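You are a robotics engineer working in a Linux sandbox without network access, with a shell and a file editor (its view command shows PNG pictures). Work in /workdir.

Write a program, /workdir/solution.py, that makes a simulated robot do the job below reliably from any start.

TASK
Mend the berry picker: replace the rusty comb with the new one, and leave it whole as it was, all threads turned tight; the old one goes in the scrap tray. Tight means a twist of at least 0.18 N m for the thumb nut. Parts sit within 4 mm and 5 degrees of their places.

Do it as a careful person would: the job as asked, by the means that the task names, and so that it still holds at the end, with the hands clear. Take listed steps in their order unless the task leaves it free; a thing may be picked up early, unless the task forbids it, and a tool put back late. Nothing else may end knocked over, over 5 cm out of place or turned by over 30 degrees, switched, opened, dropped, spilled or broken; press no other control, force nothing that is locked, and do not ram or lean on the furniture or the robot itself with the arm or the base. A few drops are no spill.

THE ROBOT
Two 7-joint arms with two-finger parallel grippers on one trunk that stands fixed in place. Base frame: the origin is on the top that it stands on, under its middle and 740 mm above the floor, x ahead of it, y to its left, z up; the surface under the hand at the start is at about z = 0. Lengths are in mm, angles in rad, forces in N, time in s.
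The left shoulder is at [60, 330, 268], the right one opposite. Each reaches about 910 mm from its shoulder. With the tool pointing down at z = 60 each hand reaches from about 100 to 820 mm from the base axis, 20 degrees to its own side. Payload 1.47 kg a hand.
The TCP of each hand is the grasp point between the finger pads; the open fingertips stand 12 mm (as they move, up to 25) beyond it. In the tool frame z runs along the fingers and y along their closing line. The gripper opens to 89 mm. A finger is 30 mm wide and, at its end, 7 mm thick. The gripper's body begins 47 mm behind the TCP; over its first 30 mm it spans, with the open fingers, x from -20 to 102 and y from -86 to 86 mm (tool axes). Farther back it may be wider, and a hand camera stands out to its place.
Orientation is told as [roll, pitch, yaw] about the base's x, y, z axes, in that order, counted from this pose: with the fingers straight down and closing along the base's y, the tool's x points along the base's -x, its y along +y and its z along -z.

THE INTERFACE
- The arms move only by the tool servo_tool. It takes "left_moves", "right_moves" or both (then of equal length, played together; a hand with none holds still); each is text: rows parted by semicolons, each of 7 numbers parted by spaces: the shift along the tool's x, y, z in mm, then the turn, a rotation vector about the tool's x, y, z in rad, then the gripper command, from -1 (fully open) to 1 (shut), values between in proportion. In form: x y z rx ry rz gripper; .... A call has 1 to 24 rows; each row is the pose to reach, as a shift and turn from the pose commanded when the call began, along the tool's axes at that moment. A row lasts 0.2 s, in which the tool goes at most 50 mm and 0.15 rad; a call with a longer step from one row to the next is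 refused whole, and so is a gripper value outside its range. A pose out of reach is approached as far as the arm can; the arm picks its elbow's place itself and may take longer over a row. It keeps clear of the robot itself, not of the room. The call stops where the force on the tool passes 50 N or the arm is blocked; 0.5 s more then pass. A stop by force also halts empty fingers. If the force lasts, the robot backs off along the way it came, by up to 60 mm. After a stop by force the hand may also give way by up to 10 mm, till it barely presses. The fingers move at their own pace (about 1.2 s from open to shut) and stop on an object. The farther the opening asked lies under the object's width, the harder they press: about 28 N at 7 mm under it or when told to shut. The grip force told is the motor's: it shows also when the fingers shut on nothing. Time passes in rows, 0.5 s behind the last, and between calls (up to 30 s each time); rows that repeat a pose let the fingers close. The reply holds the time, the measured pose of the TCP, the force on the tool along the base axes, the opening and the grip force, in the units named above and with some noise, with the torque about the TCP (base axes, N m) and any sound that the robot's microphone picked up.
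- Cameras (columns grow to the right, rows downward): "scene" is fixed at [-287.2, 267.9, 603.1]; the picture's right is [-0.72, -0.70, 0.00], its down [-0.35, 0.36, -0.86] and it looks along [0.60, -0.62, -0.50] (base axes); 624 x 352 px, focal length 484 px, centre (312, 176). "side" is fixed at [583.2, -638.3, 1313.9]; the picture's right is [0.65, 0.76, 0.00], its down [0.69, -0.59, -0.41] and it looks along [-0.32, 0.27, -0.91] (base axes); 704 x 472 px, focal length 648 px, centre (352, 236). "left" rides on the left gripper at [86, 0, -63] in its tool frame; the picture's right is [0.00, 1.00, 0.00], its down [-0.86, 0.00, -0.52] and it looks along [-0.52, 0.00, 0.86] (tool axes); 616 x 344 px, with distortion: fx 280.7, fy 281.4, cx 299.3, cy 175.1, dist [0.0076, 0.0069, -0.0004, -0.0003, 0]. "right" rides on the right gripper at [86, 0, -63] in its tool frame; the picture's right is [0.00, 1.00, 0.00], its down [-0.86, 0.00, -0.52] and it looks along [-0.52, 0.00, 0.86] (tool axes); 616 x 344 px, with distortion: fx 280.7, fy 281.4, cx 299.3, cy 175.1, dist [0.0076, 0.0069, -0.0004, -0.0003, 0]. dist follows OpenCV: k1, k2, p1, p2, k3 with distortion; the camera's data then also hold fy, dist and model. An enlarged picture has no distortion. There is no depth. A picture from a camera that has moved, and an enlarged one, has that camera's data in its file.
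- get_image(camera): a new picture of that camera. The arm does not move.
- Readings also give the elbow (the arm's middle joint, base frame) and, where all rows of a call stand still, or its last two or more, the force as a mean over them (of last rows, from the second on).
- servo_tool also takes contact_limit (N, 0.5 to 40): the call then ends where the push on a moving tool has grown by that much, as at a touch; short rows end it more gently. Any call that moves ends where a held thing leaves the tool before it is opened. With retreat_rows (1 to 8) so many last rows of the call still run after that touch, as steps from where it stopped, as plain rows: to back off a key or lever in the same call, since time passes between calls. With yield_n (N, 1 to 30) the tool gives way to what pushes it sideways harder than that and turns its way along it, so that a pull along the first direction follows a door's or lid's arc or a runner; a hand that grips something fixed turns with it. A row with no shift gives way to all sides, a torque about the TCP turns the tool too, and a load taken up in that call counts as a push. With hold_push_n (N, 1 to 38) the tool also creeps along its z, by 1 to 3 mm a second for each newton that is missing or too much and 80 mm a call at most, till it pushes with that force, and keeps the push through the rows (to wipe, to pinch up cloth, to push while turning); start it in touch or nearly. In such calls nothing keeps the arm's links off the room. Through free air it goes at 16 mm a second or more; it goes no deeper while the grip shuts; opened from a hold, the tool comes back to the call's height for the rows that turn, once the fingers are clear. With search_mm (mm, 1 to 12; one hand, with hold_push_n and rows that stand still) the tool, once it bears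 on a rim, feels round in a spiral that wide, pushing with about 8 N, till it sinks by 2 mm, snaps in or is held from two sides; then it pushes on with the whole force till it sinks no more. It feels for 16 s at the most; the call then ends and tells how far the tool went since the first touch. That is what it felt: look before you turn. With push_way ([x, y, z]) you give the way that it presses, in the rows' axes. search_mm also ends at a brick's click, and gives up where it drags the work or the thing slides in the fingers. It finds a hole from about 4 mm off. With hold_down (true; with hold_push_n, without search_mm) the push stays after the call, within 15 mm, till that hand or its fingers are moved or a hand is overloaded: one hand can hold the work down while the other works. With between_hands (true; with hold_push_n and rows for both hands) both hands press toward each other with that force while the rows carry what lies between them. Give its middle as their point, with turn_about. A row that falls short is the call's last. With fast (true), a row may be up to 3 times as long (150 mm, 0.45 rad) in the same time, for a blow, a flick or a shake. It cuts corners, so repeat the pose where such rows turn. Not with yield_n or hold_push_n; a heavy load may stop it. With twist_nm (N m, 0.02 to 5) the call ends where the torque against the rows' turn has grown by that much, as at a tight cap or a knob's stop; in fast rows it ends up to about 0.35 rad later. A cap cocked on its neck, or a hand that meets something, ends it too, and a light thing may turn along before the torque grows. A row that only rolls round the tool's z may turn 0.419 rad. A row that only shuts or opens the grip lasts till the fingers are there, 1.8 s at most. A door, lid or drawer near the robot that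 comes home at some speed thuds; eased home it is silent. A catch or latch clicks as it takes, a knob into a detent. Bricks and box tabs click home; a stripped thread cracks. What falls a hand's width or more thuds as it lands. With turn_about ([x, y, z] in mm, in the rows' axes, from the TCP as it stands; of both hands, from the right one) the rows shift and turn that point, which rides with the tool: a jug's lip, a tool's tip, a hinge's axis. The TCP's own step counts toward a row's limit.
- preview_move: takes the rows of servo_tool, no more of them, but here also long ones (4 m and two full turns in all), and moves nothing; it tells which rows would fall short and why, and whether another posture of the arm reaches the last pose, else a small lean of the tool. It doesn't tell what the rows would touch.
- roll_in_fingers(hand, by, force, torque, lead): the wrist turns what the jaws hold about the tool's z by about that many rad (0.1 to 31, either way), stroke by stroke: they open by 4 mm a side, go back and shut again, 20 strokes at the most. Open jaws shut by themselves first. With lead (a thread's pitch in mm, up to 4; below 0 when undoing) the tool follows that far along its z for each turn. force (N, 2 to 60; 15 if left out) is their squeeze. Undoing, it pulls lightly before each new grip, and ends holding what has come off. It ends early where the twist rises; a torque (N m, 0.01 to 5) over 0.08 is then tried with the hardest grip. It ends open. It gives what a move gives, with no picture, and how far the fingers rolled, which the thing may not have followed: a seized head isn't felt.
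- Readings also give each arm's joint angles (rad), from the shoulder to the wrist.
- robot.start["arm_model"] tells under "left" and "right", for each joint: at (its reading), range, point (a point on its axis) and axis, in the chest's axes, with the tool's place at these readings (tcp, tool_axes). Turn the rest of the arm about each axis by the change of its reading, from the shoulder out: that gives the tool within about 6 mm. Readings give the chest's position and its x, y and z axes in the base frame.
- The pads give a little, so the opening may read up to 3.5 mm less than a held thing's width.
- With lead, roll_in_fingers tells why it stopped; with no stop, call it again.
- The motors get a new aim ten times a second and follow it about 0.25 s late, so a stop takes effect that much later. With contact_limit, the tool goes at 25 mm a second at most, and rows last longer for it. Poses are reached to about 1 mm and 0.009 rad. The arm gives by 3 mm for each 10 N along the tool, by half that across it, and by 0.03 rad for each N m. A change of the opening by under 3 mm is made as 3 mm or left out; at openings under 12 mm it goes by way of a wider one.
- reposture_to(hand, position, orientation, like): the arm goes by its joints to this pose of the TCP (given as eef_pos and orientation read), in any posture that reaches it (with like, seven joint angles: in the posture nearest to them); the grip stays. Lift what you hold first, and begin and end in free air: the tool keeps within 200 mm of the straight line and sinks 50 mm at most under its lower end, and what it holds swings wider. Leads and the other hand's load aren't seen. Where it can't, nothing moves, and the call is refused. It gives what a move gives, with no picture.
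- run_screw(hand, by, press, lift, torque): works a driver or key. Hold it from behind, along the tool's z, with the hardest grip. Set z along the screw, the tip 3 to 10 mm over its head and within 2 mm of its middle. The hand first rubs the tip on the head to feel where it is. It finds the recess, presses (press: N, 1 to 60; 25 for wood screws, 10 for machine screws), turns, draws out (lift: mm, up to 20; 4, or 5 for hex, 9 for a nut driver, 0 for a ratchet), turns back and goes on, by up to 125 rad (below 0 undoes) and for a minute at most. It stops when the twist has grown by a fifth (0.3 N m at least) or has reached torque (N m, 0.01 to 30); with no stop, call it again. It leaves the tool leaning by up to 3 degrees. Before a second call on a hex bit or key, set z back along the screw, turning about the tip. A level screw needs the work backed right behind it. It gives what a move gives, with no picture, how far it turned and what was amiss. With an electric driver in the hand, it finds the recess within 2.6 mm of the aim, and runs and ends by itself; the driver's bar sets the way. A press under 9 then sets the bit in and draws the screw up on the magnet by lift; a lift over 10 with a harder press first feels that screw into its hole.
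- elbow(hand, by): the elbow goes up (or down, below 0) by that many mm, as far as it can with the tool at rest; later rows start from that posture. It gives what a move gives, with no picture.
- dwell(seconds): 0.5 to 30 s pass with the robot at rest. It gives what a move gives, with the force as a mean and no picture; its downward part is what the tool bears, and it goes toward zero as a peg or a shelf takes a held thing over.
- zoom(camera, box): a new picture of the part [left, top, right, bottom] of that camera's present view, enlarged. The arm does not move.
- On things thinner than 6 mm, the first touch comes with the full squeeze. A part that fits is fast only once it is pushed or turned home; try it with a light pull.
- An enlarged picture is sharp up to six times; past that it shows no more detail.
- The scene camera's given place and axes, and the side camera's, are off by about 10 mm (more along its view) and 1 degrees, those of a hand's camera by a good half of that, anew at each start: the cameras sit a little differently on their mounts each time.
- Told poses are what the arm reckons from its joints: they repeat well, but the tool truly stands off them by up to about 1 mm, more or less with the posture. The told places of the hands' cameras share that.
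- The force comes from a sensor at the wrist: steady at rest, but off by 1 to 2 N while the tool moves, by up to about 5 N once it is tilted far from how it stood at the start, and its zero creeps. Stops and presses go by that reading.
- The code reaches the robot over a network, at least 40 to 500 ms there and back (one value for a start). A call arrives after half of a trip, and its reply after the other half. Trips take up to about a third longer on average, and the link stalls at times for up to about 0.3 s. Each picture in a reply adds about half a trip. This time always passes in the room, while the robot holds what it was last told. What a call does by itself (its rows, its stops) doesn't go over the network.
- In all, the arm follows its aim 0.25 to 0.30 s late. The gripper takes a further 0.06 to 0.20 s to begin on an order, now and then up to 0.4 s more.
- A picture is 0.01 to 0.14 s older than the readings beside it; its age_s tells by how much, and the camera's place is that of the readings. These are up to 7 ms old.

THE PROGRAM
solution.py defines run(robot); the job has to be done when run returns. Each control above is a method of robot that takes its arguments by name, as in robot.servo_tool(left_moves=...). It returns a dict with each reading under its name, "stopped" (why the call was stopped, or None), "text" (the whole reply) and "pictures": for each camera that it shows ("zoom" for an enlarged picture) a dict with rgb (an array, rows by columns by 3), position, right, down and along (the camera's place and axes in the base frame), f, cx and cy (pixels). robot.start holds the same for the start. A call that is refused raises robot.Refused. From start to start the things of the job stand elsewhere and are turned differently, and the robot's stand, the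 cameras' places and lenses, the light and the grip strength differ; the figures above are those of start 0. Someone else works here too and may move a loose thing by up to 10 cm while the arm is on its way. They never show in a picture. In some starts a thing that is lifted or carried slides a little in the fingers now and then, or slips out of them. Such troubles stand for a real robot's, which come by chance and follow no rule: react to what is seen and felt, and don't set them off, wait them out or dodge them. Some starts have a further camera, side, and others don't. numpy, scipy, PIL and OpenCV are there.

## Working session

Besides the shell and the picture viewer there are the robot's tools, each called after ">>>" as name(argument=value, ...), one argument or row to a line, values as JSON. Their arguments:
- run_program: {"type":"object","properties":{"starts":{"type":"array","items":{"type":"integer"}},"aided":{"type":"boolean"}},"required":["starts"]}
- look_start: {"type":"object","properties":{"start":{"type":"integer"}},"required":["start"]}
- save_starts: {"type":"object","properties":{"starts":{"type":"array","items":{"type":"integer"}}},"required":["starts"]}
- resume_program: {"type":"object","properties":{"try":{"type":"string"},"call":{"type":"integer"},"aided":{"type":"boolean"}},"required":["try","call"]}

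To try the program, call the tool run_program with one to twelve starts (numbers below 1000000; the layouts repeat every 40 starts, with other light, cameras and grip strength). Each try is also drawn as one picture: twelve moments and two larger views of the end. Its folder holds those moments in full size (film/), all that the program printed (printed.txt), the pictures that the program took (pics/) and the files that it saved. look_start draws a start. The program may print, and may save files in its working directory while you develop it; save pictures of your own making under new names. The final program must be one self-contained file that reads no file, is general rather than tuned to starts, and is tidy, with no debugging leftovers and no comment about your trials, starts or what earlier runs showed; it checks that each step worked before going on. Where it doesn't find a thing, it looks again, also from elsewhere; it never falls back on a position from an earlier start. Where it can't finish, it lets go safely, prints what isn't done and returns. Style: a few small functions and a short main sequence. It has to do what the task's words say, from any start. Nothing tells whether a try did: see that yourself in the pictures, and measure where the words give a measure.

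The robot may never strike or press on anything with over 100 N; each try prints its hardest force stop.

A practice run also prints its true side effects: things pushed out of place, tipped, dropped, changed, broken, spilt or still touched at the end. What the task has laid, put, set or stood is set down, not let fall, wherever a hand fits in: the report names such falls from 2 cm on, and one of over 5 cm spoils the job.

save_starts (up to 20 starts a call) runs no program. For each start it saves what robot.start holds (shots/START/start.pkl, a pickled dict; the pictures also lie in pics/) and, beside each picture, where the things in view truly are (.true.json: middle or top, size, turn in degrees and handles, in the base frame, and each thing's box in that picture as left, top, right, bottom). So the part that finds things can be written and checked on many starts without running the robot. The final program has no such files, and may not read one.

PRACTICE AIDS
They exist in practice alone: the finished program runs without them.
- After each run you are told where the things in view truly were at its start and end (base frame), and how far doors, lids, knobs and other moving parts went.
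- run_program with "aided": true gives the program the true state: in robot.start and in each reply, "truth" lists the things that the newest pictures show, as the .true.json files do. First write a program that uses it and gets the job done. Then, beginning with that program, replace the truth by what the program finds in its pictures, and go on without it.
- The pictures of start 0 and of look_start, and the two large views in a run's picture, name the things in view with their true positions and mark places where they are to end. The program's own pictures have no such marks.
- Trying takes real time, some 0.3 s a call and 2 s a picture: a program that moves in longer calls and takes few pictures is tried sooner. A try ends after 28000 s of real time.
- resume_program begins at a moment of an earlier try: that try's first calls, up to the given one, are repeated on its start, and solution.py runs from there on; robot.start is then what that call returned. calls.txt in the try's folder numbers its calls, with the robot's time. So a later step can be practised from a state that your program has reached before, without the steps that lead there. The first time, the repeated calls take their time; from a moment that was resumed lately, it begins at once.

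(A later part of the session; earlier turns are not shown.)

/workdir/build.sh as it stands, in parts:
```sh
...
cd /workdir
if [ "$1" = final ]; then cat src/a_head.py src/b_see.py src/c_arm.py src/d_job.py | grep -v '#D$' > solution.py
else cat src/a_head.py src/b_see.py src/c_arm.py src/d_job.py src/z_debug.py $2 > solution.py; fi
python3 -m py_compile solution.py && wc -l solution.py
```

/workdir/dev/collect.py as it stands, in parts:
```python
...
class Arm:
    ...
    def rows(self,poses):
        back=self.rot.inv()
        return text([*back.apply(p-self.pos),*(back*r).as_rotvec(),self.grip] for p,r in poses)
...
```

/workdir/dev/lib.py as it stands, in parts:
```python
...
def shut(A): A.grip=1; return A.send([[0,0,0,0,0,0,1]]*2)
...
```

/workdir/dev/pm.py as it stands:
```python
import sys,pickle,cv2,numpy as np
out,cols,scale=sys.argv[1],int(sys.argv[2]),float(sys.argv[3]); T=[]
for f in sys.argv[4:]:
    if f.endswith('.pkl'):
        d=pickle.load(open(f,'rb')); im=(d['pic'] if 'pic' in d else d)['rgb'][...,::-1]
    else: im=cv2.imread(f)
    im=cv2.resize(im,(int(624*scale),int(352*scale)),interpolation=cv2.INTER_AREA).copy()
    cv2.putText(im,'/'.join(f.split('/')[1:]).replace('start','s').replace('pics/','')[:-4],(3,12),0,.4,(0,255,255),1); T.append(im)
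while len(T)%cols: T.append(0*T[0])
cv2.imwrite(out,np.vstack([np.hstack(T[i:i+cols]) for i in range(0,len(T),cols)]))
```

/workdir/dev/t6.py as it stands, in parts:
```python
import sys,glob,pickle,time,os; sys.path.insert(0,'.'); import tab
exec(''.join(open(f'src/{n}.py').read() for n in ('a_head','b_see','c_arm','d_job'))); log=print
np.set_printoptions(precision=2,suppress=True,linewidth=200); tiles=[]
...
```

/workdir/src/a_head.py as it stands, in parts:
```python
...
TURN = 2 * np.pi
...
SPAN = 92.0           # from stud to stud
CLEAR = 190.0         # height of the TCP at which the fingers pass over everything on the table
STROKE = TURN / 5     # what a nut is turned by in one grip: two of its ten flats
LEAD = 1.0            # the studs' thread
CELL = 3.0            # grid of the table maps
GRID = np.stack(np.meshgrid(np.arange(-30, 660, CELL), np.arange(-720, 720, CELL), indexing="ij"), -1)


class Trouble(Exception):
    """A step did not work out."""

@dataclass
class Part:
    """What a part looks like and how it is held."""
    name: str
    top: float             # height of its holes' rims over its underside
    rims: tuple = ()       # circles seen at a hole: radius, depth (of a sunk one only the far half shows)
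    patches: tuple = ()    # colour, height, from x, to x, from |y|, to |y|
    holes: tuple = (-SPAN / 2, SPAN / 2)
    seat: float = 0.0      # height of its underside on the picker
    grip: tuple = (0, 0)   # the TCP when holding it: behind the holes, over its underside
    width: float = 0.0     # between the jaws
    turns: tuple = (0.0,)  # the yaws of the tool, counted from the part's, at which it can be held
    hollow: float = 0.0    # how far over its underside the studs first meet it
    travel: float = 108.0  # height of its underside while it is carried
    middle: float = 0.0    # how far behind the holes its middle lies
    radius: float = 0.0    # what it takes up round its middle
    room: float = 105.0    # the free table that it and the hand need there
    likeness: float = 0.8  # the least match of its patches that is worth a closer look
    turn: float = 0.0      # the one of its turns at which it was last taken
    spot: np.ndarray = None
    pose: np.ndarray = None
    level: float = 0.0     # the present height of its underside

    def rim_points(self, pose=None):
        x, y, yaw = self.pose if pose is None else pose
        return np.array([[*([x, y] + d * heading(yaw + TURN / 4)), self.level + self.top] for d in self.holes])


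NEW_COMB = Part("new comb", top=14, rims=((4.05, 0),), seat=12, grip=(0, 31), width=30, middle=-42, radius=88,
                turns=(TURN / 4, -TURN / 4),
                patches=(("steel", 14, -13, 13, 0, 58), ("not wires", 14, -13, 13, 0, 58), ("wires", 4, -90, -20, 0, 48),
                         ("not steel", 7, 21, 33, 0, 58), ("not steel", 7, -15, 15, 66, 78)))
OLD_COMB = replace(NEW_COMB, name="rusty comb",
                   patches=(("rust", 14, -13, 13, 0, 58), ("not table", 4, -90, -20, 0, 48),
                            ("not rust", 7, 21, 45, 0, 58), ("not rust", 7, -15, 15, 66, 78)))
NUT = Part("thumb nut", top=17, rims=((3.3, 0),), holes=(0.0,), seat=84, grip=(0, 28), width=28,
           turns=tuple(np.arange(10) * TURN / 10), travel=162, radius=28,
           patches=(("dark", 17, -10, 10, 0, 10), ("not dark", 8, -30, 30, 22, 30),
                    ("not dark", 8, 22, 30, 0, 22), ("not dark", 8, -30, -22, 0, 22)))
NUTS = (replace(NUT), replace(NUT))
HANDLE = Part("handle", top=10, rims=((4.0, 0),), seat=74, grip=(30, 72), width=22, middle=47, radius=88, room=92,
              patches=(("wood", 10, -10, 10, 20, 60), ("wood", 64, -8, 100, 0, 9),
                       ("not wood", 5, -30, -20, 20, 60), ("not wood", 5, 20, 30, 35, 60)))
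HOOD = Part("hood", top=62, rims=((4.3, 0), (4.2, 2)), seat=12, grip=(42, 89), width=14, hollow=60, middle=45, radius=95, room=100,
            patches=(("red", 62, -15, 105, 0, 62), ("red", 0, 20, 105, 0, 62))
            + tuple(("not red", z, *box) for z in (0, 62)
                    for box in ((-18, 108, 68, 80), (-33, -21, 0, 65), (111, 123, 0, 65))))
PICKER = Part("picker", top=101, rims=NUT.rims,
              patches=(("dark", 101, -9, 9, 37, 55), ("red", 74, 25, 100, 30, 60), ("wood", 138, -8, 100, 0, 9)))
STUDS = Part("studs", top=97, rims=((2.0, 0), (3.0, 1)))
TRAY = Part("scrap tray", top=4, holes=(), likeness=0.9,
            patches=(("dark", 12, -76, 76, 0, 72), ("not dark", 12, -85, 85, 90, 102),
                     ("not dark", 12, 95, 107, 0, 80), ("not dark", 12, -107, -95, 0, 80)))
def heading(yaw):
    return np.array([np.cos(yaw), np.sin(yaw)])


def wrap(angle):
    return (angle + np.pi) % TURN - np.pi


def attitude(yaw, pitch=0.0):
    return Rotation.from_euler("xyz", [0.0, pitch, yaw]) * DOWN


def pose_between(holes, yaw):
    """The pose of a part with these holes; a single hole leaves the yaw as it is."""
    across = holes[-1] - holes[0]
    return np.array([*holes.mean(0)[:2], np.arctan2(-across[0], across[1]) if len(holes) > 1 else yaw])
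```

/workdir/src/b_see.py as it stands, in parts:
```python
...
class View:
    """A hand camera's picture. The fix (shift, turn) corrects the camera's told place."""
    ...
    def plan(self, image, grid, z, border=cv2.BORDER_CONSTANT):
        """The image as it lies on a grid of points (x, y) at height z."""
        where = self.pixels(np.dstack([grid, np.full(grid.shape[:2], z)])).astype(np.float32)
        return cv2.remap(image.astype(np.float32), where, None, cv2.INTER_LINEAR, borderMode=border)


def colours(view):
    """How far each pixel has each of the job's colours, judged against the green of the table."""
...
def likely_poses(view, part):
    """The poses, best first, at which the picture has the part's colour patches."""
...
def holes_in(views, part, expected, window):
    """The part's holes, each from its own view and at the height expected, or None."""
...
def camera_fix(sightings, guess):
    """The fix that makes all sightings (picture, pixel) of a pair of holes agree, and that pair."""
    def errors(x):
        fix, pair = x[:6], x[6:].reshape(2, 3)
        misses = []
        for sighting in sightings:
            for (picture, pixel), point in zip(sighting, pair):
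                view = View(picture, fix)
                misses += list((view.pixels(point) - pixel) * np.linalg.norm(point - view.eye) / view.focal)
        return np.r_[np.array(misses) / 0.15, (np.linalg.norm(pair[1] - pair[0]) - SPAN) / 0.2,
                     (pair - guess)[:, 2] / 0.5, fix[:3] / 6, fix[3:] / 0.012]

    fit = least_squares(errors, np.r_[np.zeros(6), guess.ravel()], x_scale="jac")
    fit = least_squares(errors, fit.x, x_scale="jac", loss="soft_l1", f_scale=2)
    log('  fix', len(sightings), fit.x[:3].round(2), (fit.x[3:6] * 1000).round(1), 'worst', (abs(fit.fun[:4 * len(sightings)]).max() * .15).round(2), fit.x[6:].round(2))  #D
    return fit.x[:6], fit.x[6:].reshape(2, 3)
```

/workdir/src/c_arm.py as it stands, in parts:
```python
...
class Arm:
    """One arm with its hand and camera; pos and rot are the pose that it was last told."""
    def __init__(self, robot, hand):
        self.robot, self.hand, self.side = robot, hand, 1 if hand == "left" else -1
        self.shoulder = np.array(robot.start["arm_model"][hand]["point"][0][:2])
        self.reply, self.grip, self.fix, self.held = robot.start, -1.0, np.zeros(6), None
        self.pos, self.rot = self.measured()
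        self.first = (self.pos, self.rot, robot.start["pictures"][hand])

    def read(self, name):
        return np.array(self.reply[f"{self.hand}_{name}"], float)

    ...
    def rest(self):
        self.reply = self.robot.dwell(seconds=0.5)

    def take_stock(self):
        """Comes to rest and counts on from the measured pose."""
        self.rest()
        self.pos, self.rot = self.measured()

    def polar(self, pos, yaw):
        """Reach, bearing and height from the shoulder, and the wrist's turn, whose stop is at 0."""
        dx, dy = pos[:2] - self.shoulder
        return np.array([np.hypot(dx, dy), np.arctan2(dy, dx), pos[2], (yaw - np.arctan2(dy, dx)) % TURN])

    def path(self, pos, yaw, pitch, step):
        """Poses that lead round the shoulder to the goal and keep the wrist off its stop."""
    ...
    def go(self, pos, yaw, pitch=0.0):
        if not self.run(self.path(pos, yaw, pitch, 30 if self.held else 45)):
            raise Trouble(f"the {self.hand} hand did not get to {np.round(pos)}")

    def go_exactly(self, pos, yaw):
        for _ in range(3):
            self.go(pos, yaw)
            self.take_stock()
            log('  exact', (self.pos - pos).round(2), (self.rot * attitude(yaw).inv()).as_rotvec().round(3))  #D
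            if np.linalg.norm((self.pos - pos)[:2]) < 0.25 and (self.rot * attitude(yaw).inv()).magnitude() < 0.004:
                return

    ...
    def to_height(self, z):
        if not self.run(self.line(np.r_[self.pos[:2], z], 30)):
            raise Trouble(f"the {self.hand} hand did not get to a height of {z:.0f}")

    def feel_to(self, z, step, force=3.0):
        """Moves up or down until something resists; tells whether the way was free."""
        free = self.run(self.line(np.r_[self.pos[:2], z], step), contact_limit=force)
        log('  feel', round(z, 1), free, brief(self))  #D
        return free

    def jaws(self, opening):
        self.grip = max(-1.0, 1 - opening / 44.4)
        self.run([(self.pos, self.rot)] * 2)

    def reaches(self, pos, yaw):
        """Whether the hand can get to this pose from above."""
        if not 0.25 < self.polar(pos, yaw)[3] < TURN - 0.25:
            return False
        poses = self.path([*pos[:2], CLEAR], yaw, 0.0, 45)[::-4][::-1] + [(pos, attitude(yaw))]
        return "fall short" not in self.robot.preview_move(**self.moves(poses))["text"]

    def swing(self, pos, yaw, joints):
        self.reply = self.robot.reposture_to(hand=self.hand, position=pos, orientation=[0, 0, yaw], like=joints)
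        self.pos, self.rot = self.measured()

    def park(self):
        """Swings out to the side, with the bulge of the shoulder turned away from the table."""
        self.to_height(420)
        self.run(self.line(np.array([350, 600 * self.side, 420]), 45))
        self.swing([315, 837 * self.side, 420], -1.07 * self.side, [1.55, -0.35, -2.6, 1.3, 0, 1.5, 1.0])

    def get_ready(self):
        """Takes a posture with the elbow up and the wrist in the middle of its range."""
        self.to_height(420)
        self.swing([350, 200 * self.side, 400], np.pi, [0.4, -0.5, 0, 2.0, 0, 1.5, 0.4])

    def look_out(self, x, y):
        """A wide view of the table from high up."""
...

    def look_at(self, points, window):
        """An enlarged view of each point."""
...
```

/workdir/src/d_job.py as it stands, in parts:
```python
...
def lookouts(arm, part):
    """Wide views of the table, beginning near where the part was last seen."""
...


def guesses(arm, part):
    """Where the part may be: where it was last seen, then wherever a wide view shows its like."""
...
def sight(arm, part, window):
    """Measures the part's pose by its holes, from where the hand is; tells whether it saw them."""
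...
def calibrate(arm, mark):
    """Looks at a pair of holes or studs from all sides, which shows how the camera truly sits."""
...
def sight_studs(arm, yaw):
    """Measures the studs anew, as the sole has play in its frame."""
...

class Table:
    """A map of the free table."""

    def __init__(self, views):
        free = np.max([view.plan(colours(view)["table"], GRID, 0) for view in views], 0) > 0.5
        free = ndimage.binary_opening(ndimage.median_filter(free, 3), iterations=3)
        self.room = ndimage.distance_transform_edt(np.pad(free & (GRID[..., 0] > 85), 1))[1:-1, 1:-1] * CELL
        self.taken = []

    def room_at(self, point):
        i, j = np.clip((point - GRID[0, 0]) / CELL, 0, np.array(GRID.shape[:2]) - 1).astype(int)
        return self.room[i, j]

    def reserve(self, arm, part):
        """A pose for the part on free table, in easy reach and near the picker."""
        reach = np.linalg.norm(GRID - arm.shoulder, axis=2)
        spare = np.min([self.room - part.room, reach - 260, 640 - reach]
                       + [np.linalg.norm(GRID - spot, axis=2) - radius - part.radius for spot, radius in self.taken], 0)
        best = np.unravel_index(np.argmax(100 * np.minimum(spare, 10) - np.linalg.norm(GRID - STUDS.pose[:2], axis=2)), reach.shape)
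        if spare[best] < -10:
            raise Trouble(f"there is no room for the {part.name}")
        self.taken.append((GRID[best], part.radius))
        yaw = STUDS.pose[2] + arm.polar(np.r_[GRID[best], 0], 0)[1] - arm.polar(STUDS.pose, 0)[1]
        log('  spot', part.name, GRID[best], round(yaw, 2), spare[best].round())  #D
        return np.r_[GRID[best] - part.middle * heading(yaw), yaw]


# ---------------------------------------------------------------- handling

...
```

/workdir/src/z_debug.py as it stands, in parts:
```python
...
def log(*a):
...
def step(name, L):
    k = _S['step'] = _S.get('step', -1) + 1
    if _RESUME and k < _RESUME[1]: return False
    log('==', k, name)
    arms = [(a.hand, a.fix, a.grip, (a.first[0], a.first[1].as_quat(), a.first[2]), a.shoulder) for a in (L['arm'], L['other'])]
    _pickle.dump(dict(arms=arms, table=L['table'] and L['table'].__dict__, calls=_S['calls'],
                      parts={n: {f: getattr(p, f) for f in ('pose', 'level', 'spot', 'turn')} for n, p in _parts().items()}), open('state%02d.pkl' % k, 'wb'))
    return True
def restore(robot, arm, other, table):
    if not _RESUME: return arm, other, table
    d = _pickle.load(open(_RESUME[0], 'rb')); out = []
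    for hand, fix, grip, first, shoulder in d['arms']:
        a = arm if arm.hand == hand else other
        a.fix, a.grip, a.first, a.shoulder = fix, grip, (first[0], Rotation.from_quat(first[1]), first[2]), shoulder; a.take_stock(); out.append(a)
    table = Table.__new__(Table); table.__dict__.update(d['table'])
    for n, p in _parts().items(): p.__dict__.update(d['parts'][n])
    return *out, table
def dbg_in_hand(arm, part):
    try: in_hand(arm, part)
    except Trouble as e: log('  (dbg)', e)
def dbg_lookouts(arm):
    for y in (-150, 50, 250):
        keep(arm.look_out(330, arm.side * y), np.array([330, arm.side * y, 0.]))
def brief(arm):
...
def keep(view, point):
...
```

View /tmp/m.png

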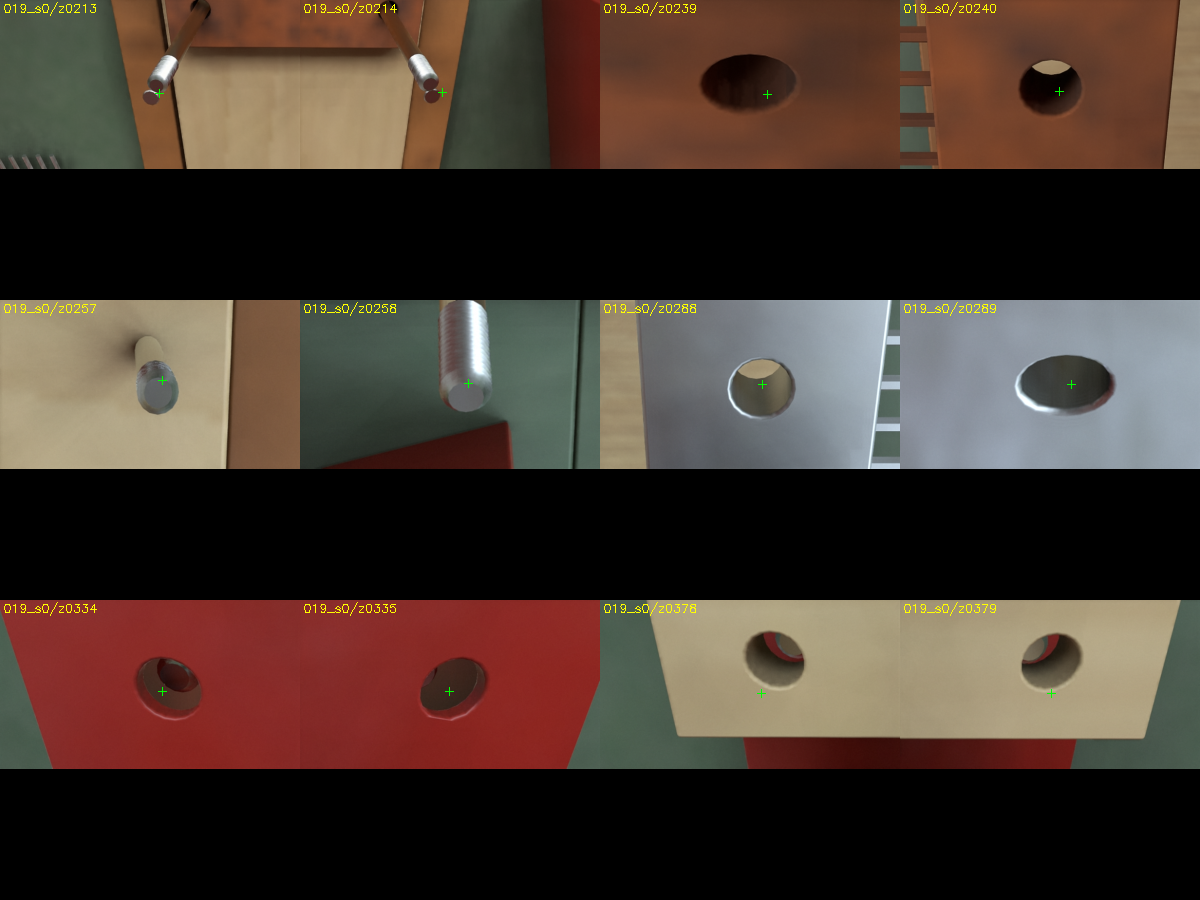

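```bash
cd /workdir && python3 - <<'E'
p='src/a_head.py'; s=open(p).read()
s=s.replace("""LEAD = 1.0            # the studs' thread
""","""LEAD = 1.0            # the studs' thread
THREAD = 6.0          # how far a nut runs on it
TRIES = 5
""")
s=s.replace("""    seat: float = 0.0      # height of its underside on the picker
""","""    seat: float = 0.0      # height of its underside on the picker
    aside: float = 0.0     # how far beside the picker's middle it sits
""")
s=s.replace("""    turn: float = 0.0      # the one of its turns at which it was last taken
    spot: np.ndarray = None
""","""    spot: np.ndarray = None  # the pose on the table that is kept free for it
""")
s=s.replace("grip=(0, 31), width=30,","grip=(0, 31), width=32,")
s=s.replace("NUTS = (replace(NUT), replace(NUT))","NUTS = tuple(replace(NUT, aside=aside) for aside in (-SPAN / 2, SPAN / 2))")
open(p,'w').write(s)

p='src/b_see.py'; s=open(p).read()
s=s.replace("""    fit = least_squares(errors, np.r_[np.zeros(6), guess.ravel()], x_scale="jac")
    fit = least_squares(errors, fit.x, x_scale="jac", loss="soft_l1", f_scale=2)
""","""    x = np.r_[np.zeros(6), guess.ravel()]
    for loss in ("linear", "soft_l1", "cauchy"):
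        x = least_squares(errors, x, x_scale="jac", loss=loss, f_scale=2).x
""")
i=s.index("    log('  fix'")
s=s[:i]+"""    log('  fix', len(sightings), x[:3].round(2), (x[3:6] * 1000).round(1), 'worst', (np.sort(abs(errors(x)[:4 * len(sightings)]))[-3:] * .15).round(2), x[6:].round(2))  #D
    return x[:6], x[6:].reshape(2, 3)
"""
open(p,'w').write(s)

p='src/c_arm.py'; s=open(p).read()
s=s.replace("""        self.reply, self.grip, self.fix, self.held = robot.start, -1.0, np.zeros(6), None
""","""        self.reply, self.grip, self.fix, self.ready = robot.start, -1.0, np.zeros(6), False
        self.held, self.offset, self.turn = None, None, None  # a part, its place in the tool's axes, the tool's yaw from its own
""")
s=s.replace("""            if np.linalg.norm((self.pos - pos)[:2]) < 0.25 and (self.rot * attitude(yaw).inv()).magnitude() < 0.004:
""","""            if np.linalg.norm((self.pos - pos)[:2]) < 0.45 and (self.rot * attitude(yaw).inv()).magnitude() < 0.007:
""")
s=s.replace("""    def reaches(self, pos, yaw):""","""    def holding(self):
        return self.held is not None and self.grip > 0 and abs(self.read("width") - self.held.width) < 3

    def reaches(self, pos, yaw):""")
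s=s.replace("""        self.swing([315, 837 * self.side, 420], -1.07 * self.side, [1.55, -0.35, -2.6, 1.3, 0, 1.5, 1.0])
""","""        self.swing([315, 837 * self.side, 420], -1.07 * self.side, [1.55, -0.35, -2.6, 1.3, 0, 1.5, 1.0])
        self.ready = False
""")
s=s.replace("""        self.swing([350, 200 * self.side, 400], np.pi, [0.4, -0.5, 0, 2.0, 0, 1.5, 0.4])
""","""        self.swing([350, 200 * self.side, 400], np.pi, [0.4, -0.5, 0, 2.0, 0, 1.5, 0.4])
        self.ready = True
""")
open(p,'w').write(s)

p='src/d_job.py'; s=open(p).read()
head=s[:s.index("# ---------------------------------------------------------------- handling")]
head=head.replace("np.argmax(100 * np.minimum(spare, 10)","np.argmax(100 * np.minimum(spare, 6)")
head=head.replace('''class Table:''','''def seat_pose(part):
    return STUDS.pose + np.r_[part.aside * heading(STUDS.pose[2] + TURN / 4), 0]


def on_studs(arm, part):
    """Whether the part is seen in its place on the picker."""
    seat = seat_pose(part)
    arm.to_height(max(arm.pos[2], CLEAR))
    arm.go([*(seat[:2] + 20 * heading(seat[2])), 300], seat[2])
    view = View(arm.robot.get_image(camera=arm.hand)["pictures"][arm.hand], arm.fix)
    keep(view, np.r_[seat[:2], part.seat])  #D
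    log('  on studs', part.name, [(round(float(s), 2), (p - seat).round(2).tolist()) for s, p in likely_poses(view, replace(part, level=part.seat))[:3]])  #D
    return any(score > 0.75 and np.linalg.norm(part.rim_points(pose) - part.rim_points(seat), axis=1).max() < 9
               for score, pose in likely_poses(view, replace(part, level=part.seat)))


def find_tray(arm):
    for view in lookouts(arm, TRAY):
        keep(view, np.zeros(3))  #D
        log('  lookout tray', [(round(float(s), 2), p.round(2).tolist()) for s, p in likely_poses(view, TRAY)[:2]])  #D
        for score, pose in likely_poses(view, TRAY)[:1]:
            if score > TRAY.likeness:
                TRAY.pose = pose
                return
    raise Trouble("the scrap tray is not to be found")


class Table:''')
body='''# ---------------------------------------------------------------- taking

def grip_point(part, pose, level):
    return np.r_[pose[:2] + part.grip[0] * heading(pose[2]), level + part.grip[1]]


def way_to_hold(arm, table, part):
    """The turn and skew of the best grip in reach. Jaws that come askew turn the part as they shut."""
    pos = grip_point(part, part.pose, part.level)

    def cost(way):
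        yaw = part.pose[2] + sum(way)
        return 300 * abs(way[1]) - min(table.room_at(pos[:2] - 125 * heading(yaw)), 40) + 5 * abs(arm.polar(pos, yaw)[3] - np.pi)

    for turn, skew in sorted(itertools.product(part.turns, (0, 0.25, -0.25, 0.5, -0.5, 0.75, -0.75)), key=cost):
        if arm.reaches(pos, part.pose[2] + turn + skew):
            log('  way', part.name, round(turn, 2), skew)  #D
            return turn, skew
    return None


def hover(arm, table, part):
    """Finds a loose part and comes down over it, looking twice; gives the way to hold it."""
    for part.pose in guesses(arm, part):
        way = way_to_hold(arm, table, part)
        if way is None:
            continue
        arm.jaws(part.width + 20 + 55 * abs(way[1]))
        for z, window in ((CLEAR, 14), (part.level + part.grip[1] + 45, 5)):
            arm.go([*grip_point(part, part.pose, 0)[:2], max(z, min(arm.pos[2], CLEAR))], part.pose[2] + sum(way))
            arm.to_height(z)
            if not sight(arm, part, window):
                arm.to_height(CLEAR)
                break
        else:
            return way
    raise Trouble(f"the {part.name} is not to be found within reach")


def grasp(arm, part, turn, skew=0.0):
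    """Comes down round the part and shuts the jaws on it."""
    pos, yaw = grip_point(part, part.pose, part.level), part.pose[2] + turn + skew
    arm.jaws(part.width + (8 if part.level >= NUT.seat else 15) + 65 * abs(skew))
    arm.go([*pos[:2], arm.pos[2]], yaw)
    arm.go_exactly(pos + [0, 0, 30], yaw)
    if not arm.feel_to(pos[2], 3) and arm.pos[2] > pos[2] + 2:
        raise Trouble(f"something is in the way at the {part.name}")
    arm.jaws(0)
    log('  grasp', part.name, brief(arm))  #D
    arm.held, arm.turn = part, turn
    arm.offset = attitude(turn).inv().apply([-part.grip[0], 0, -part.grip[1]])
    if not arm.holding():
        raise Trouble(f"the jaws did not shut squarely on the {part.name}")


def check_hold(arm):
    """Measures, by its holes, how the part now sits in the fingers."""
    part = arm.held
    arm.take_stock()
    x, y, part.level = arm.pos + arm.rot.apply(arm.offset)
    part.pose = np.array([x, y, arm.yaw - arm.turn])
    expected = part.rim_points()
    views = arm.look_at(expected, 10)
    holes = holes_in(views, part, expected, 10)
    if holes is None or not arm.holding():
        raise Trouble(f"the {part.name} has slipped")
    if len(holes) == 2:
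        holes = views[0].eye + (holes - views[0].eye) * SPAN / np.linalg.norm(holes[1] - holes[0])
    log('  in hand', part.name, arm.rot.inv().apply(holes - expected).round(2).tolist(), brief(arm))  #D
    arm.offset = arm.rot.inv().apply(holes.mean(0) - arm.pos) + [0, 0, part.top]
    arm.turn = wrap(arm.yaw - pose_between(holes, part.pose[2])[2])


def lift(arm):
    """Raises the held part to its travelling height."""
    arm.to_height(arm.held.travel + arm.offset[2])
    check_hold(arm)


def pick_up(arm, table, part):
    grasp(arm, part, *hover(arm, table, part))
    lift(arm)


def draw_off(arm):
    """Draws the held part up along the studs, going on where it only scrapes."""
    top = STUDS.top + 2 - arm.held.hollow + arm.offset[2]
    if not any(arm.feel_to(top, 5, 8) for _ in range(4) if arm.holding()):
        raise Trouble(f"the {arm.held.name} did not come off the studs")
    lift(arm)


def lift_off(arm, table, part):
    part.pose = STUDS.pose
    turn, _ = way_to_hold(arm, table, part)
    sight_studs(arm, STUDS.pose[2] + turn)
    part.pose = STUDS.pose
    grasp(arm, part, turn)
    draw_off(arm)


# ---------------------------------------------------------------- putting

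def tool_pose(arm, pose, level):
    """The TCP and yaw that bring the held part to a pose, with its underside at that level."""
    yaw = pose[2] + arm.turn
    return np.r_[pose[:2], level] - attitude(yaw).apply(arm.offset), yaw


def lower(arm, level):
    """Lowers the held part until it bears; tells whether that is at this level."""
    z = level + arm.offset[2]
    if arm.feel_to(z + 10, 4, 4):
        arm.feel_to(z - 4, 1.2)
    if not arm.holding():
        raise Trouble(f"the {arm.held.name} has slipped")
    return arm.pos[2] < z + 4


def release(arm, pose, level):
    part, arm.held = arm.held, None
    part.pose, part.level = pose, level
    arm.jaws(part.width + 9)
    arm.to_height(max(arm.pos[2], CLEAR))


def set_down(arm, pose, level):
    """Sets the held part down at a pose; tells whether the place was free."""
    arm.go(*tool_pose(arm, pose, arm.held.travel))
    check_hold(arm)
    if not lower(arm, level):
        lift(arm)
        return False
    release(arm, pose, level)
    return True


def set_aside(arm, table):
    part = arm.held
    while part.spot is None or not set_down(arm, part.spot, 0.0):
        part.spot = table.reserve(arm, part)


def lay_in_tray(arm, _):
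    comb = arm.held
    for yaw in sorted(TRAY.pose[2] + np.arange(4) * TURN / 4, key=lambda yaw: abs(wrap(yaw + arm.turn - arm.yaw))):
        pose = np.r_[TRAY.pose[:2] + 36 * heading(yaw), yaw]
        if arm.reaches(*tool_pose(arm, pose, TRAY.top)):
            set_down(arm, pose, TRAY.top)
            break
    find_tray(arm)
    if arm.held or np.linalg.norm(comb.pose[:2] - 36 * heading(comb.pose[2]) - TRAY.pose[:2]) > 20:
        raise Trouble(f"the {comb.name} is not in the tray")


def thread_on(arm, pose):
    """Lowers the held part's holes over the studs' tips; tells whether they went in."""
    tips = STUDS.top - arm.held.hollow
    over = np.r_[pose[:2] + 45 * heading(pose[2]), arm.pos[2]]
    if arm.held is NEW_COMB:  # the tines swing round behind the studs, well away from the robot
        arm.go(over, arm.polar(arm.pos, arm.yaw)[3] + arm.polar(over, 0)[1])
        arm.go(over, pose[2] + arm.turn)
    arm.go(*tool_pose(arm, pose, arm.held.travel))
    check_hold(arm)
    arm.go(*tool_pose(arm, pose, tips + 8))
    arm.go_exactly(*tool_pose(arm, pose, tips + 3))
    if not arm.feel_to(tips - 5.5 + arm.offset[2], 1.0, 2.5) and arm.holding():
        arm.run([(arm.pos, arm.rot)] * 2, hold_push_n=6, search_mm=4)
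        log('  search', brief(arm))  #D
        arm.take_stock()
    return arm.holding() and arm.pos[2] < tips - 4 + arm.offset[2]


def mount(arm, table):
    """Puts the held part on the studs. A nut comes to rest on the first turn of the thread."""
    part, pose = arm.held, seat_pose(arm.held)
    level = part.seat + THREAD * (part in NUTS)
    if part in NUTS:
        arm.turn = nut_yaw(arm) - pose[2]
    if thread_on(arm, pose) and lower(arm, level):
        return release(arm, pose, level)
    draw_off(arm)
    set_aside(arm, table)
    raise Trouble(f"the {part.name} did not go onto the studs")


# ---------------------------------------------------------------- the nuts

def nut_yaw(arm):
    """The yaw at which the fingers pass beside the handle and the wrist has most room."""
    return min((STUDS.pose[2] + turn for turn in (TURN / 4, -TURN / 4)),
               key=lambda yaw: abs(arm.polar(STUDS.pose, yaw)[3] - np.pi))


def take_hold(arm, nut, way):
    """Takes a nut on its stud, with the wrist at the start of a stroke that way (1 is up)."""
    nut.pose = seat_pose(nut)
    arm.go([*nut.pose[:2], CLEAR], nut_yaw(arm))
    if not sight(arm, nut, 6):
        raise Trouble("the nut is not on its stud")
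    grasp(arm, nut, nut_yaw(arm) - way * STROKE / 2 - nut.pose[2])


def spin(arm, way, **options):
    """Three strokes that turn the nut up (1) or down (-1); tells whether nothing stopped them."""
    pos, rot, poses = arm.pos, arm.rot, []
    for _ in range(3):
        end = np.r_[pos[:2], max(pos[2] + way * LEAD * STROKE / TURN, NUT.seat + NUT.grip[1] - 0.5)]
        turned = [Rotation.from_euler("z", way * (STROKE - 0.002) * k / 3) * rot for k in range(4)]
        poses += list(zip(np.linspace(pos, end, 4), turned)) + [(end, r) for r in turned[::-1]]
        pos = end
    arm.grip = 1 - (NUT.width + 8) / 44.4
    free = arm.run(poses, ([1.0] * 4 + [arm.grip] * 4) * 3, **options)
    log('  spin', free, brief(arm))  #D
    return free


def comes_free(arm):
    """Pulls lightly at the nut; the hand stays up if it came along."""
    arm.jaws(0)
    arm.rest()
    z, before = arm.pos[2], arm.read("force")[2]
    arm.to_height(z + 2.5)
    arm.rest()
    log('  pull', before, brief(arm))  #D
    if before - arm.read("force")[2] < 2.5 and arm.feel_to(z + 12, 2):
        return True
    arm.to_height(z)
    return False


def unscrew(arm, nut):
    take_hold(arm, nut, 1)
    for count in range(16):
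        if not spin(arm, 1):
            break
        if count >= 10 and comes_free(arm):
            return lift(arm)
    raise Trouble("the nut does not come off")


def tighten(arm, nut):
    take_hold(arm, nut, -1)
    arm.held = None
    count = 0  #D
    if all(spin(arm, -1, twist_nm=0.12) for _ in range(15)):
        raise Trouble("the nut does not come down on the handle")
    nut.level = nut.seat
    for _ in range(2):
        arm.jaws(nut.width + 8)
        arm.go(grip_point(nut, nut.pose, nut.seat), nut_yaw(arm) + 0.4)
        arm.reply = arm.robot.roll_in_fingers(hand=arm.hand, by=0.8, force=30, torque=0.4, lead=LEAD)
        log('  roll', brief(arm))  #D
        arm.take_stock()
    arm.to_height(CLEAR)


# ---------------------------------------------------------------- the job

def shift(arm, table, part, put):
    """Takes a part from wherever it is and puts it as told, beginning anew after a mishap."""
    for _ in range(TRIES):
        try:
            if arm.held:
                pass
            elif part.level >= part.seat and put is mount:
                return
            elif part.level >= part.seat:
                unscrew(arm, part) if part in NUTS else lift_off(arm, table, part)
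            else:
                if put is mount:
                    sight_studs(arm, nut_yaw(arm) if part in NUTS else STUDS.pose[2] + (way_to_hold(arm, table, part) or part.turns)[0])
                pick_up(arm, table, part)
            return put(arm, table)
        except Trouble as trouble:
            log('  TROUBLE', trouble, brief(arm))  #D
            if not arm.holding():
                arm.held = None
                arm.jaws(max(arm.read("width"), part.width) + 9)
                part.level = part.seat if on_studs(arm, part) else 0.0
    raise Trouble(f"the {part.name} could not be put in its place")


def call_up(arms, *places):
    """Readies the arm that has these places at the easiest distance, and parks the other."""
    arm, other = sorted(arms, key=lambda a: max(abs(np.linalg.norm(place[:2] - a.shoulder) - 480) for place in places))
    if not arm.ready:
        other.park()
        arm.get_ready()
    return arm


def survey(arms):
    arm = call_up(arms, *(np.array([220.0, 0]),))
    return arm


def survey(arm):
    for PICKER.pose in guesses(arm, PICKER):
        if calibrate(arm, PICKER):
            break
    STUDS.pose = PICKER.pose
    views = [arm.look_out(330, arm.side * y) for y in (-150, 50, 250)]
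    for view in views: keep(view, np.zeros(3)); _S['calls'] += 0  #D
    table = Table(views)
    NEW_COMB.pose = NEW_COMB.spot = likely_poses(views[0], NEW_COMB)[0][1]
    TRAY.pose = likely_poses(views[0], TRAY)[0][1]
    for part in (HOOD, HANDLE, *NUTS, OLD_COMB):
        part.level = part.seat
    for part in (HOOD, HANDLE, *NUTS):
        part.spot = table.reserve(arm, part)
    return table


def run(robot):
    arms = arm, other = sorted((Arm(robot, "left"), Arm(robot, "right")), key=lambda a: abs(a.pos[1]))
    table = None
    if step('survey', locals()):
        other.park()
        arm.get_ready()
        table = survey(arm)
    arm, other, table = restore(robot, arm, other, table)
    for part in (*NUTS, HANDLE, HOOD):
        if step(part.name + ' off', locals()):
            shift(arm, table, part, set_aside)
    if step('looks', locals()):
        dbg_lookouts(arm)
    if step('scrap', locals()):
        scrapper = call_up(arms, STUDS.pose, TRAY.pose)
        if scrapper is not arm:
            calibrate(scrapper, STUDS)
        find_tray(scrapper)
        shift(scrapper, table, OLD_COMB, lay_in_tray)
        call_up(arms, STUDS.pose)
    for part in (NEW_COMB, HOOD, HANDLE):
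        if step(part.name + ' on', locals()):
            shift(arm, table, part, mount)
            on_studs(arm, part)  #D
    for nut in NUTS:
        if step('nut on', locals()):
            shift(arm, table, nut, mount)
            on_studs(arm, nut)  #D
        if step('tighten', locals()):
            tighten(arm, nut)
    step('done', locals())
    arm.look_out(330, 0)
'''
body=body.replace('''def survey(arms):
    arm = call_up(arms, *(np.array([220.0, 0]),))
    return arm


''','').replace("    count = 0  #D\n","").replace("    for view in views: keep(view, np.zeros(3)); _S['calls'] += 0  #D\n","")
open(p,'w').write(head+body)
p='src/a_head.py'; s=open(p).read()
s=s.replace("@dataclass\n","@dataclass(eq=False)\n")
open(p,'w').write(s)
p='src/z_debug.py'; s=open(p).read()
s=s.replace("('pose', 'level', 'spot', 'turn')","('pose', 'level', 'spot')")
s=s.replace("    return *out, table\n","    out[0].ready = True\n    return *out, table\n")
s=s[:s.index("def dbg_in_hand")]+s[s.index("def dbg_lookouts"):]
open(p,'w').write(s)
E
cat > dev/t7.py <<'E'
# templates on the 'looks' pictures
import sys,glob,pickle,time,os; sys.path.insert(0,'.')
exec(''.join(open(f'src/{n}.py').read() for n in ('a_head','b_see','c_arm','d_job'))); log=print
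np.set_printoptions(precision=2,suppress=True,linewidth=200)
for f in sys.argv[1:]:
    d=pickle.load(open(f,'rb')); v=View(d['pic'],np.zeros(6)); v.eye,v.axes=d['eye'],d['axes']; print(f)
    for p in (NUT,HANDLE,HOOD,replace(OLD_COMB,level=12),NEW_COMB,TRAY):
        print('  ',p.name,[(round(float(s),2),q.round(1).tolist()) for s,q in likely_poses(v,p)[:4]])
E
ls runs/019_start0/z01[78]* runs/019_start1/z01[89]*; python3 dev/t7.py runs/019_start0/z0{179,182}.pkl runs/019_start1/z0{189,192}.pkl; python3 dev/pm.py /tmp/m.png 2 1 runs/019_start0/z0{179,182}.pkl runs/019_start1/z0{189,192}.pkl
```

```text
runs/019_start0/z0179.pkl
runs/019_start0/z0182.pkl
runs/019_start0/z0185.pkl
runs/019_start1/z0189.pkl
runs/019_start1/z0192.pkl
runs/019_start1/z0195.pkl
runs/019_start0/z0179.pkl
   thumb nut [(0.98, [303.0, 186.0, 0.0]), (0.98, [363.0, 225.0, 0.0]), (0.86, [24.0, 39.0, 0.0]), (0.84, [462.0, -162.0, 0.0])]
   handle [(0.91, [360.0, 72.0, 0.7]), (0.81, [234.0, -138.0, 1.0]), (0.79, [234.0, -54.0, 5.1]), (0.76, [336.0, 81.0, 5.4])]
   hood [(0.72, [255.0, 84.0, 3.5]), (0.72, [174.0, 45.0, 0.4]), (0.64, [201.0, 189.0, 3.8]), (0.64, [132.0, 132.0, 0.7])]
   rusty comb [(0.9, [294.0, -126.0, 6.0]), (0.9, [294.0, -72.0, 0.3]), (0.89, [249.0, -174.0, 5.0]), (0.88, [195.0, -171.0, 4.5])]
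   new comb [(0.95, [348.0, -285.0, 0.0]), (0.69, [264.0, -288.0, 3.3])]
   scrap tray [(0.98, [219.0, -543.0, 0.3]), (0.98, [219.0, -543.0, 3.4]), (0.98, [219.0, -543.0, 1.8]), (0.98, [219.0, -543.0, 5.0])]
runs/019_start0/z0182.pkl
   thumb nut [(0.98, [303.0, 186.0, 0.0]), (0.98, [360.0, 222.0, 0.0]), (0.83, [468.0, -168.0, 0.0]), (0.8, [117.0, 333.0, 0.0])]
   handle [(0.93, [360.0, 72.0, 0.7]), (0.77, [510.0, 129.0, 3.1]), (0.75, [231.0, -54.0, 5.0]), (0.75, [366.0, 108.0, 5.0])]
   hood [(0.77, [165.0, 90.0, 0.3]), (0.76, [258.0, 108.0, 3.3]), (0.76, [162.0, -6.0, 1.4]), (0.75, [192.0, 141.0, 5.1])]
   rusty comb [(0.94, [162.0, -114.0, 2.9]), (0.91, [294.0, -66.0, 0.3]), (0.89, [294.0, -120.0, 6.0]), (0.89, [174.0, 129.0, 0.8])]
   new comb [(0.95, [348.0, -291.0, 0.0]), (0.77, [306.0, -333.0, 4.7]), (0.74, [267.0, -252.0, 2.2]), (0.74, [258.0, -282.0, 3.0])]
   scrap tray [(0.8, [312.0, -282.0, 2.9]), (0.8, [312.0, -282.0, 6.0]), (0.8, [312.0, -285.0, 4.5]), (0.8, [312.0, -285.0, 1.3])]
runs/019_start1/z0189.pkl
   thumb nut [(0.97, [381.0, -255.0, 0.0]), (0.97, [336.0, -312.0, 0.0]), (0.86, [18.0, -30.0, 0.0]), (0.83, [504.0, 225.0, 0.0])]
   handle [(0.91, [357.0, -96.0, 5.5]), (0.8, [279.0, 198.0, 1.6]), (0.75, [282.0, 303.0, 4.7]), (0.75, [327.0, -111.0, 0.9])]
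   hood [(0.72, [390.0, 48.0, 2.7]), (0.72, [306.0, 81.0, 5.9]), (0.67, [369.0, 3.0, 2.6]), (0.66, [396.0, 99.0, 4.6])]
   rusty comb [(0.92, [201.0, 282.0, 2.9]), (0.9, [342.0, 222.0, 6.0]), (0.9, [342.0, 276.0, 0.3]), (0.88, [237.0, 318.0, 2.0])]
   new comb [(0.86, [186.0, 108.0, 1.4]), (0.71, [162.0, 72.0, 2.7]), (0.65, [165.0, 15.0, 3.5])]
   scrap tray [(0.98, [186.0, -147.0, 0.1]), (0.98, [186.0, -147.0, 3.3]), (0.98, [186.0, -150.0, 1.7]), (0.98, [186.0, -150.0, 4.8])]
runs/019_start1/z0192.pkl
   thumb nut [(0.98, [333.0, -306.0, 0.0]), (0.97, [381.0, -252.0, 0.0]), (0.88, [138.0, 207.0, 0.0]), (0.8, [501.0, 219.0, 0.0])]
   handle [(0.95, [357.0, -93.0, 5.5]), (0.79, [279.0, 198.0, 1.6]), (0.77, [357.0, -138.0, 1.3]), (0.76, [390.0, -105.0, 3.3])]
   hood [(0.68, [390.0, 45.0, 3.0]), (0.68, [300.0, 57.0, 6.2]), (0.68, [294.0, 27.0, 6.2]), (0.68, [381.0, 15.0, 2.9])]
   rusty comb [(0.91, [240.0, 168.0, 4.5]), (0.9, [342.0, 213.0, 6.0]), (0.9, [297.0, 168.0, 5.0]), (0.89, [342.0, 276.0, 0.3])]
   new comb [(0.86, [186.0, 111.0, 1.4]), (0.78, [144.0, 75.0, 3.3]), (0.73, [174.0, 39.0, 4.1])]
   scrap tray [(0.93, [186.0, -144.0, 1.7]), (0.93, [186.0, -144.0, 4.8]), (0.92, [186.0, -144.0, 0.0]), (0.92, [186.0, -144.0, 3.1])]
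```

View /tmp/m.png

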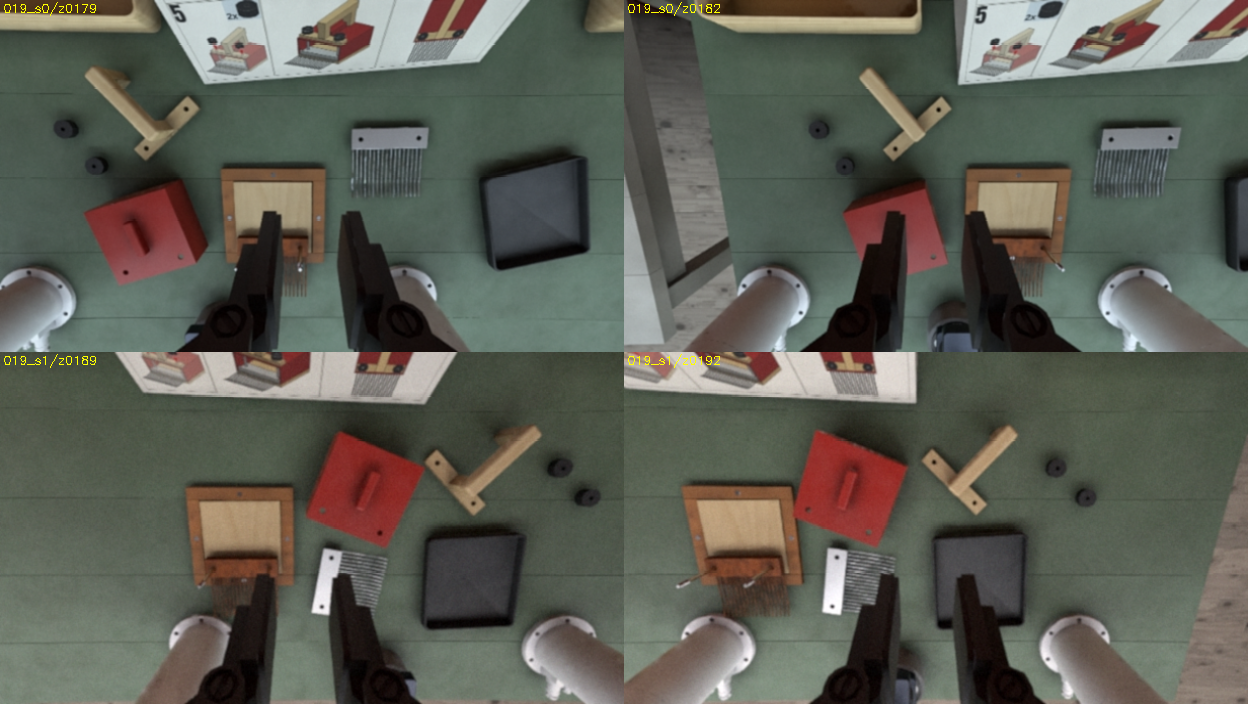

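```bash
cd /workdir && cat > dev/t8.py <<'E'
import sys,glob,pickle,time,os; sys.path.insert(0,'.')
exec(''.join(open(f'src/{n}.py').read() for n in ('a_head','b_see','c_arm','d_job'))); log=print
np.set_printoptions(precision=2,suppress=True,linewidth=200); rows=[]
for f,hood,comb in (('runs/019_start0/z0179.pkl',(198.5-42*np.cos(.293),98-42*np.sin(.293),.293),(170,-99,0)),('runs/019_start1/z0192.pkl',(345-42*np.cos(.368),61+42*np.sin(.368),-.368),(220,250,0))):
    d=pickle.load(open(f,'rb')); v=View(d['pic'],np.zeros(6)); v.eye,v.axes=d['eye'],d['axes']; m=colours(v); T=[]
    def g(p):
        a,b=np.mgrid[-130:130,-130:130]*1.0
        return np.dstack([p[0]+a*np.cos(p[2])-b*np.sin(p[2]),p[1]+a*np.sin(p[2])+b*np.cos(p[2])])
    red=np.minimum(v.plan(m['red'],g(hood),0),v.plan(m['red'],g(hood),62)); ii,jj=np.nonzero(red>.5); print(np.percentile(ii,[.5,99.5])-130,np.percentile(jj,[.5,99.5])-130)
    T=[v.plan(d['pic']['rgb'],g(hood),62)[...,::-1],np.dstack([red*255]*3),v.plan(d['pic']['rgb'],g(comb),18)[...,::-1]]+[np.dstack([v.plan(m[c],g(comb),18)*255]*3) for c in ('rust','wires')]
    rows.append(np.hstack(T))
cv2.imwrite('/tmp/m.png',np.vstack(rows))
E
python3 dev/t8.py
```

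```text
[-15. 105.] [-60.  67.]
[-19. 104.] [-62.  66.][ WARN:0@0.276] global loadsave.cpp:1063 imwrite_ Unsupported depth image for selected encoder is fallbacked to CV_8U.
```

View /tmp/m.png

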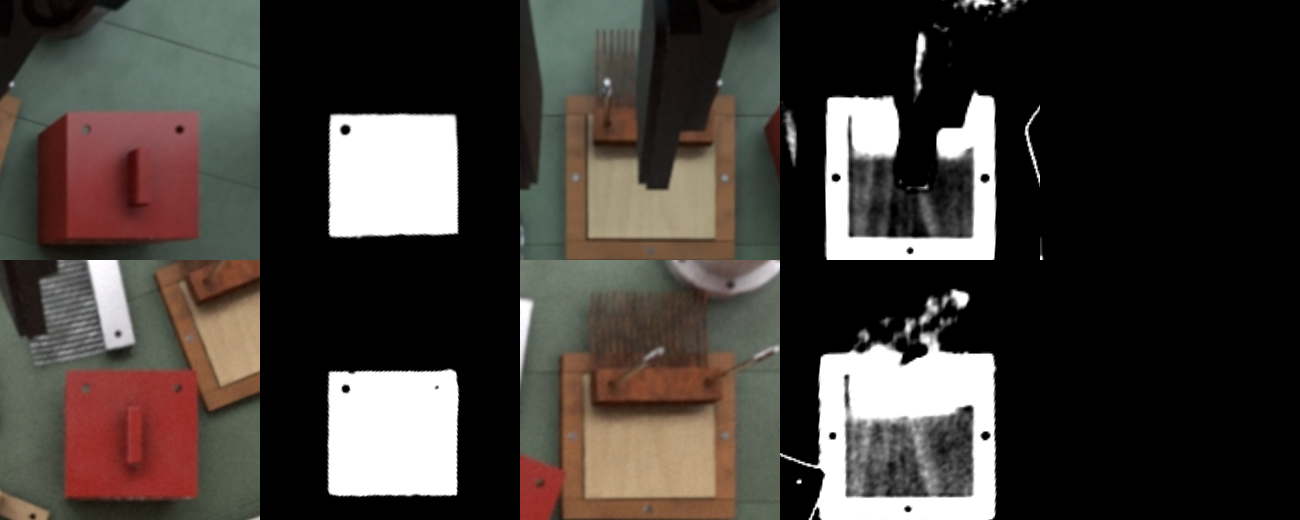

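```bash
cd /workdir && cat > dev/t9.py <<'E'
import sys,glob,pickle,time,os; sys.path.insert(0,'.')
exec(''.join(open(f'src/{n}.py').read() for n in ('a_head','b_see','c_arm','d_job'))); log=print
np.set_printoptions(precision=2,suppress=True,linewidth=200); rows=[]
for f,c in (('runs/019_start0/z0179.pkl',(170,-99,0)),('runs/019_start0/z0185.pkl',(170,-99,0)),('runs/019_start1/z0192.pkl',(220,250,0)),('runs/019_start1/z0189.pkl',(220,250,0))):
    d=pickle.load(open(f,'rb')); v=View(d['pic'],np.zeros(6)); v.eye,v.axes=d['eye'],d['axes']
    r, g, b = np.log(cv2.GaussianBlur(v.picture["rgb"].astype(np.float32), (0, 0), 0.8) + 10).transpose(2, 0, 1)
    green = g - (r + b) / 2; table = green > min(0.07, np.percentile(green, 95))
    im=np.dstack([value - np.median(value[table]) for value in (green, r - b, g)])
    for n,z,x0,x1,y0,y1 in (('bar',26,-12,12,-35,35),('sole',12,40,90,-50,50),('frame',8,112,124,-60,60),('tines',14,-85,-40,-45,45)):
        a,bb=np.mgrid[x0:x1,y0:y1]*1.0; p=v.plan(im,np.dstack([a+c[0],bb+c[1]]),z).reshape(-1,3)
        print(f[5:],n,*np.percentile(p,[15,50,85],axis=0).T)
E
python3 dev/t9.py
```

```text
019_start0/z0179.pkl bar [-0.2  -0.18 -0.15] [0.17 0.21 0.77] [-1.13 -1.02 -0.28]
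019_start0/z0179.pkl sole [-0.08 -0.08 -0.07] [0.3  0.31 0.33] [0.43 0.47 0.5 ]
019_start0/z0179.pkl frame [-0.14 -0.13 -0.12] [0.6  0.63 0.65] [-0.1  -0.09 -0.06]
019_start0/z0179.pkl tines [-0.2  -0.13 -0.09] [0.07 0.22 0.29] [-1.3  -0.66 -0.23]
019_start0/z0185.pkl bar [-0.2  -0.2  -0.19] [0.74 0.78 0.82] [-0.27 -0.23 -0.19]
019_start0/z0185.pkl sole [-0.08 -0.07 -0.07] [0.31 0.32 0.33] [0.45 0.47 0.49]
019_start0/z0185.pkl frame [-0.14 -0.13 -0.12] [0.61 0.63 0.65] [-0.1  -0.08 -0.06]
019_start0/z0185.pkl tines [-0.14 -0.12 -0.1 ] [0.13 0.22 0.27] [-0.36 -0.26 -0.1 ]
019_start1/z0192.pkl bar [-0.21 -0.2  -0.19] [0.74 0.8  0.84] [-0.32 -0.26 -0.21]
019_start1/z0192.pkl sole [-0.08 -0.08 -0.07] [0.32 0.33 0.35] [0.46 0.48 0.51]
019_start1/z0192.pkl frame [-0.14 -0.13 -0.12] [0.62 0.66 0.68] [-0.09 -0.06 -0.04]
019_start1/z0192.pkl tines [-0.15 -0.13 -0.11] [0.24 0.3  0.35] [-0.52 -0.43 -0.32]
019_start1/z0189.pkl bar [-0.2  -0.2  -0.19] [0.76 0.81 0.85] [-0.35 -0.29 -0.24]
019_start1/z0189.pkl sole [-0.07 -0.07 -0.07] [0.33 0.34 0.36] [0.42 0.45 0.48]
019_start1/z0189.pkl frame [-0.13 -0.12 -0.11] [0.64 0.66 0.69] [-0.13 -0.11 -0.08]
019_start1/z0189.pkl tines [-0.17 -0.13 -0.11] [0.2  0.25 0.3 ] [-1.11 -0.56 -0.44]
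```

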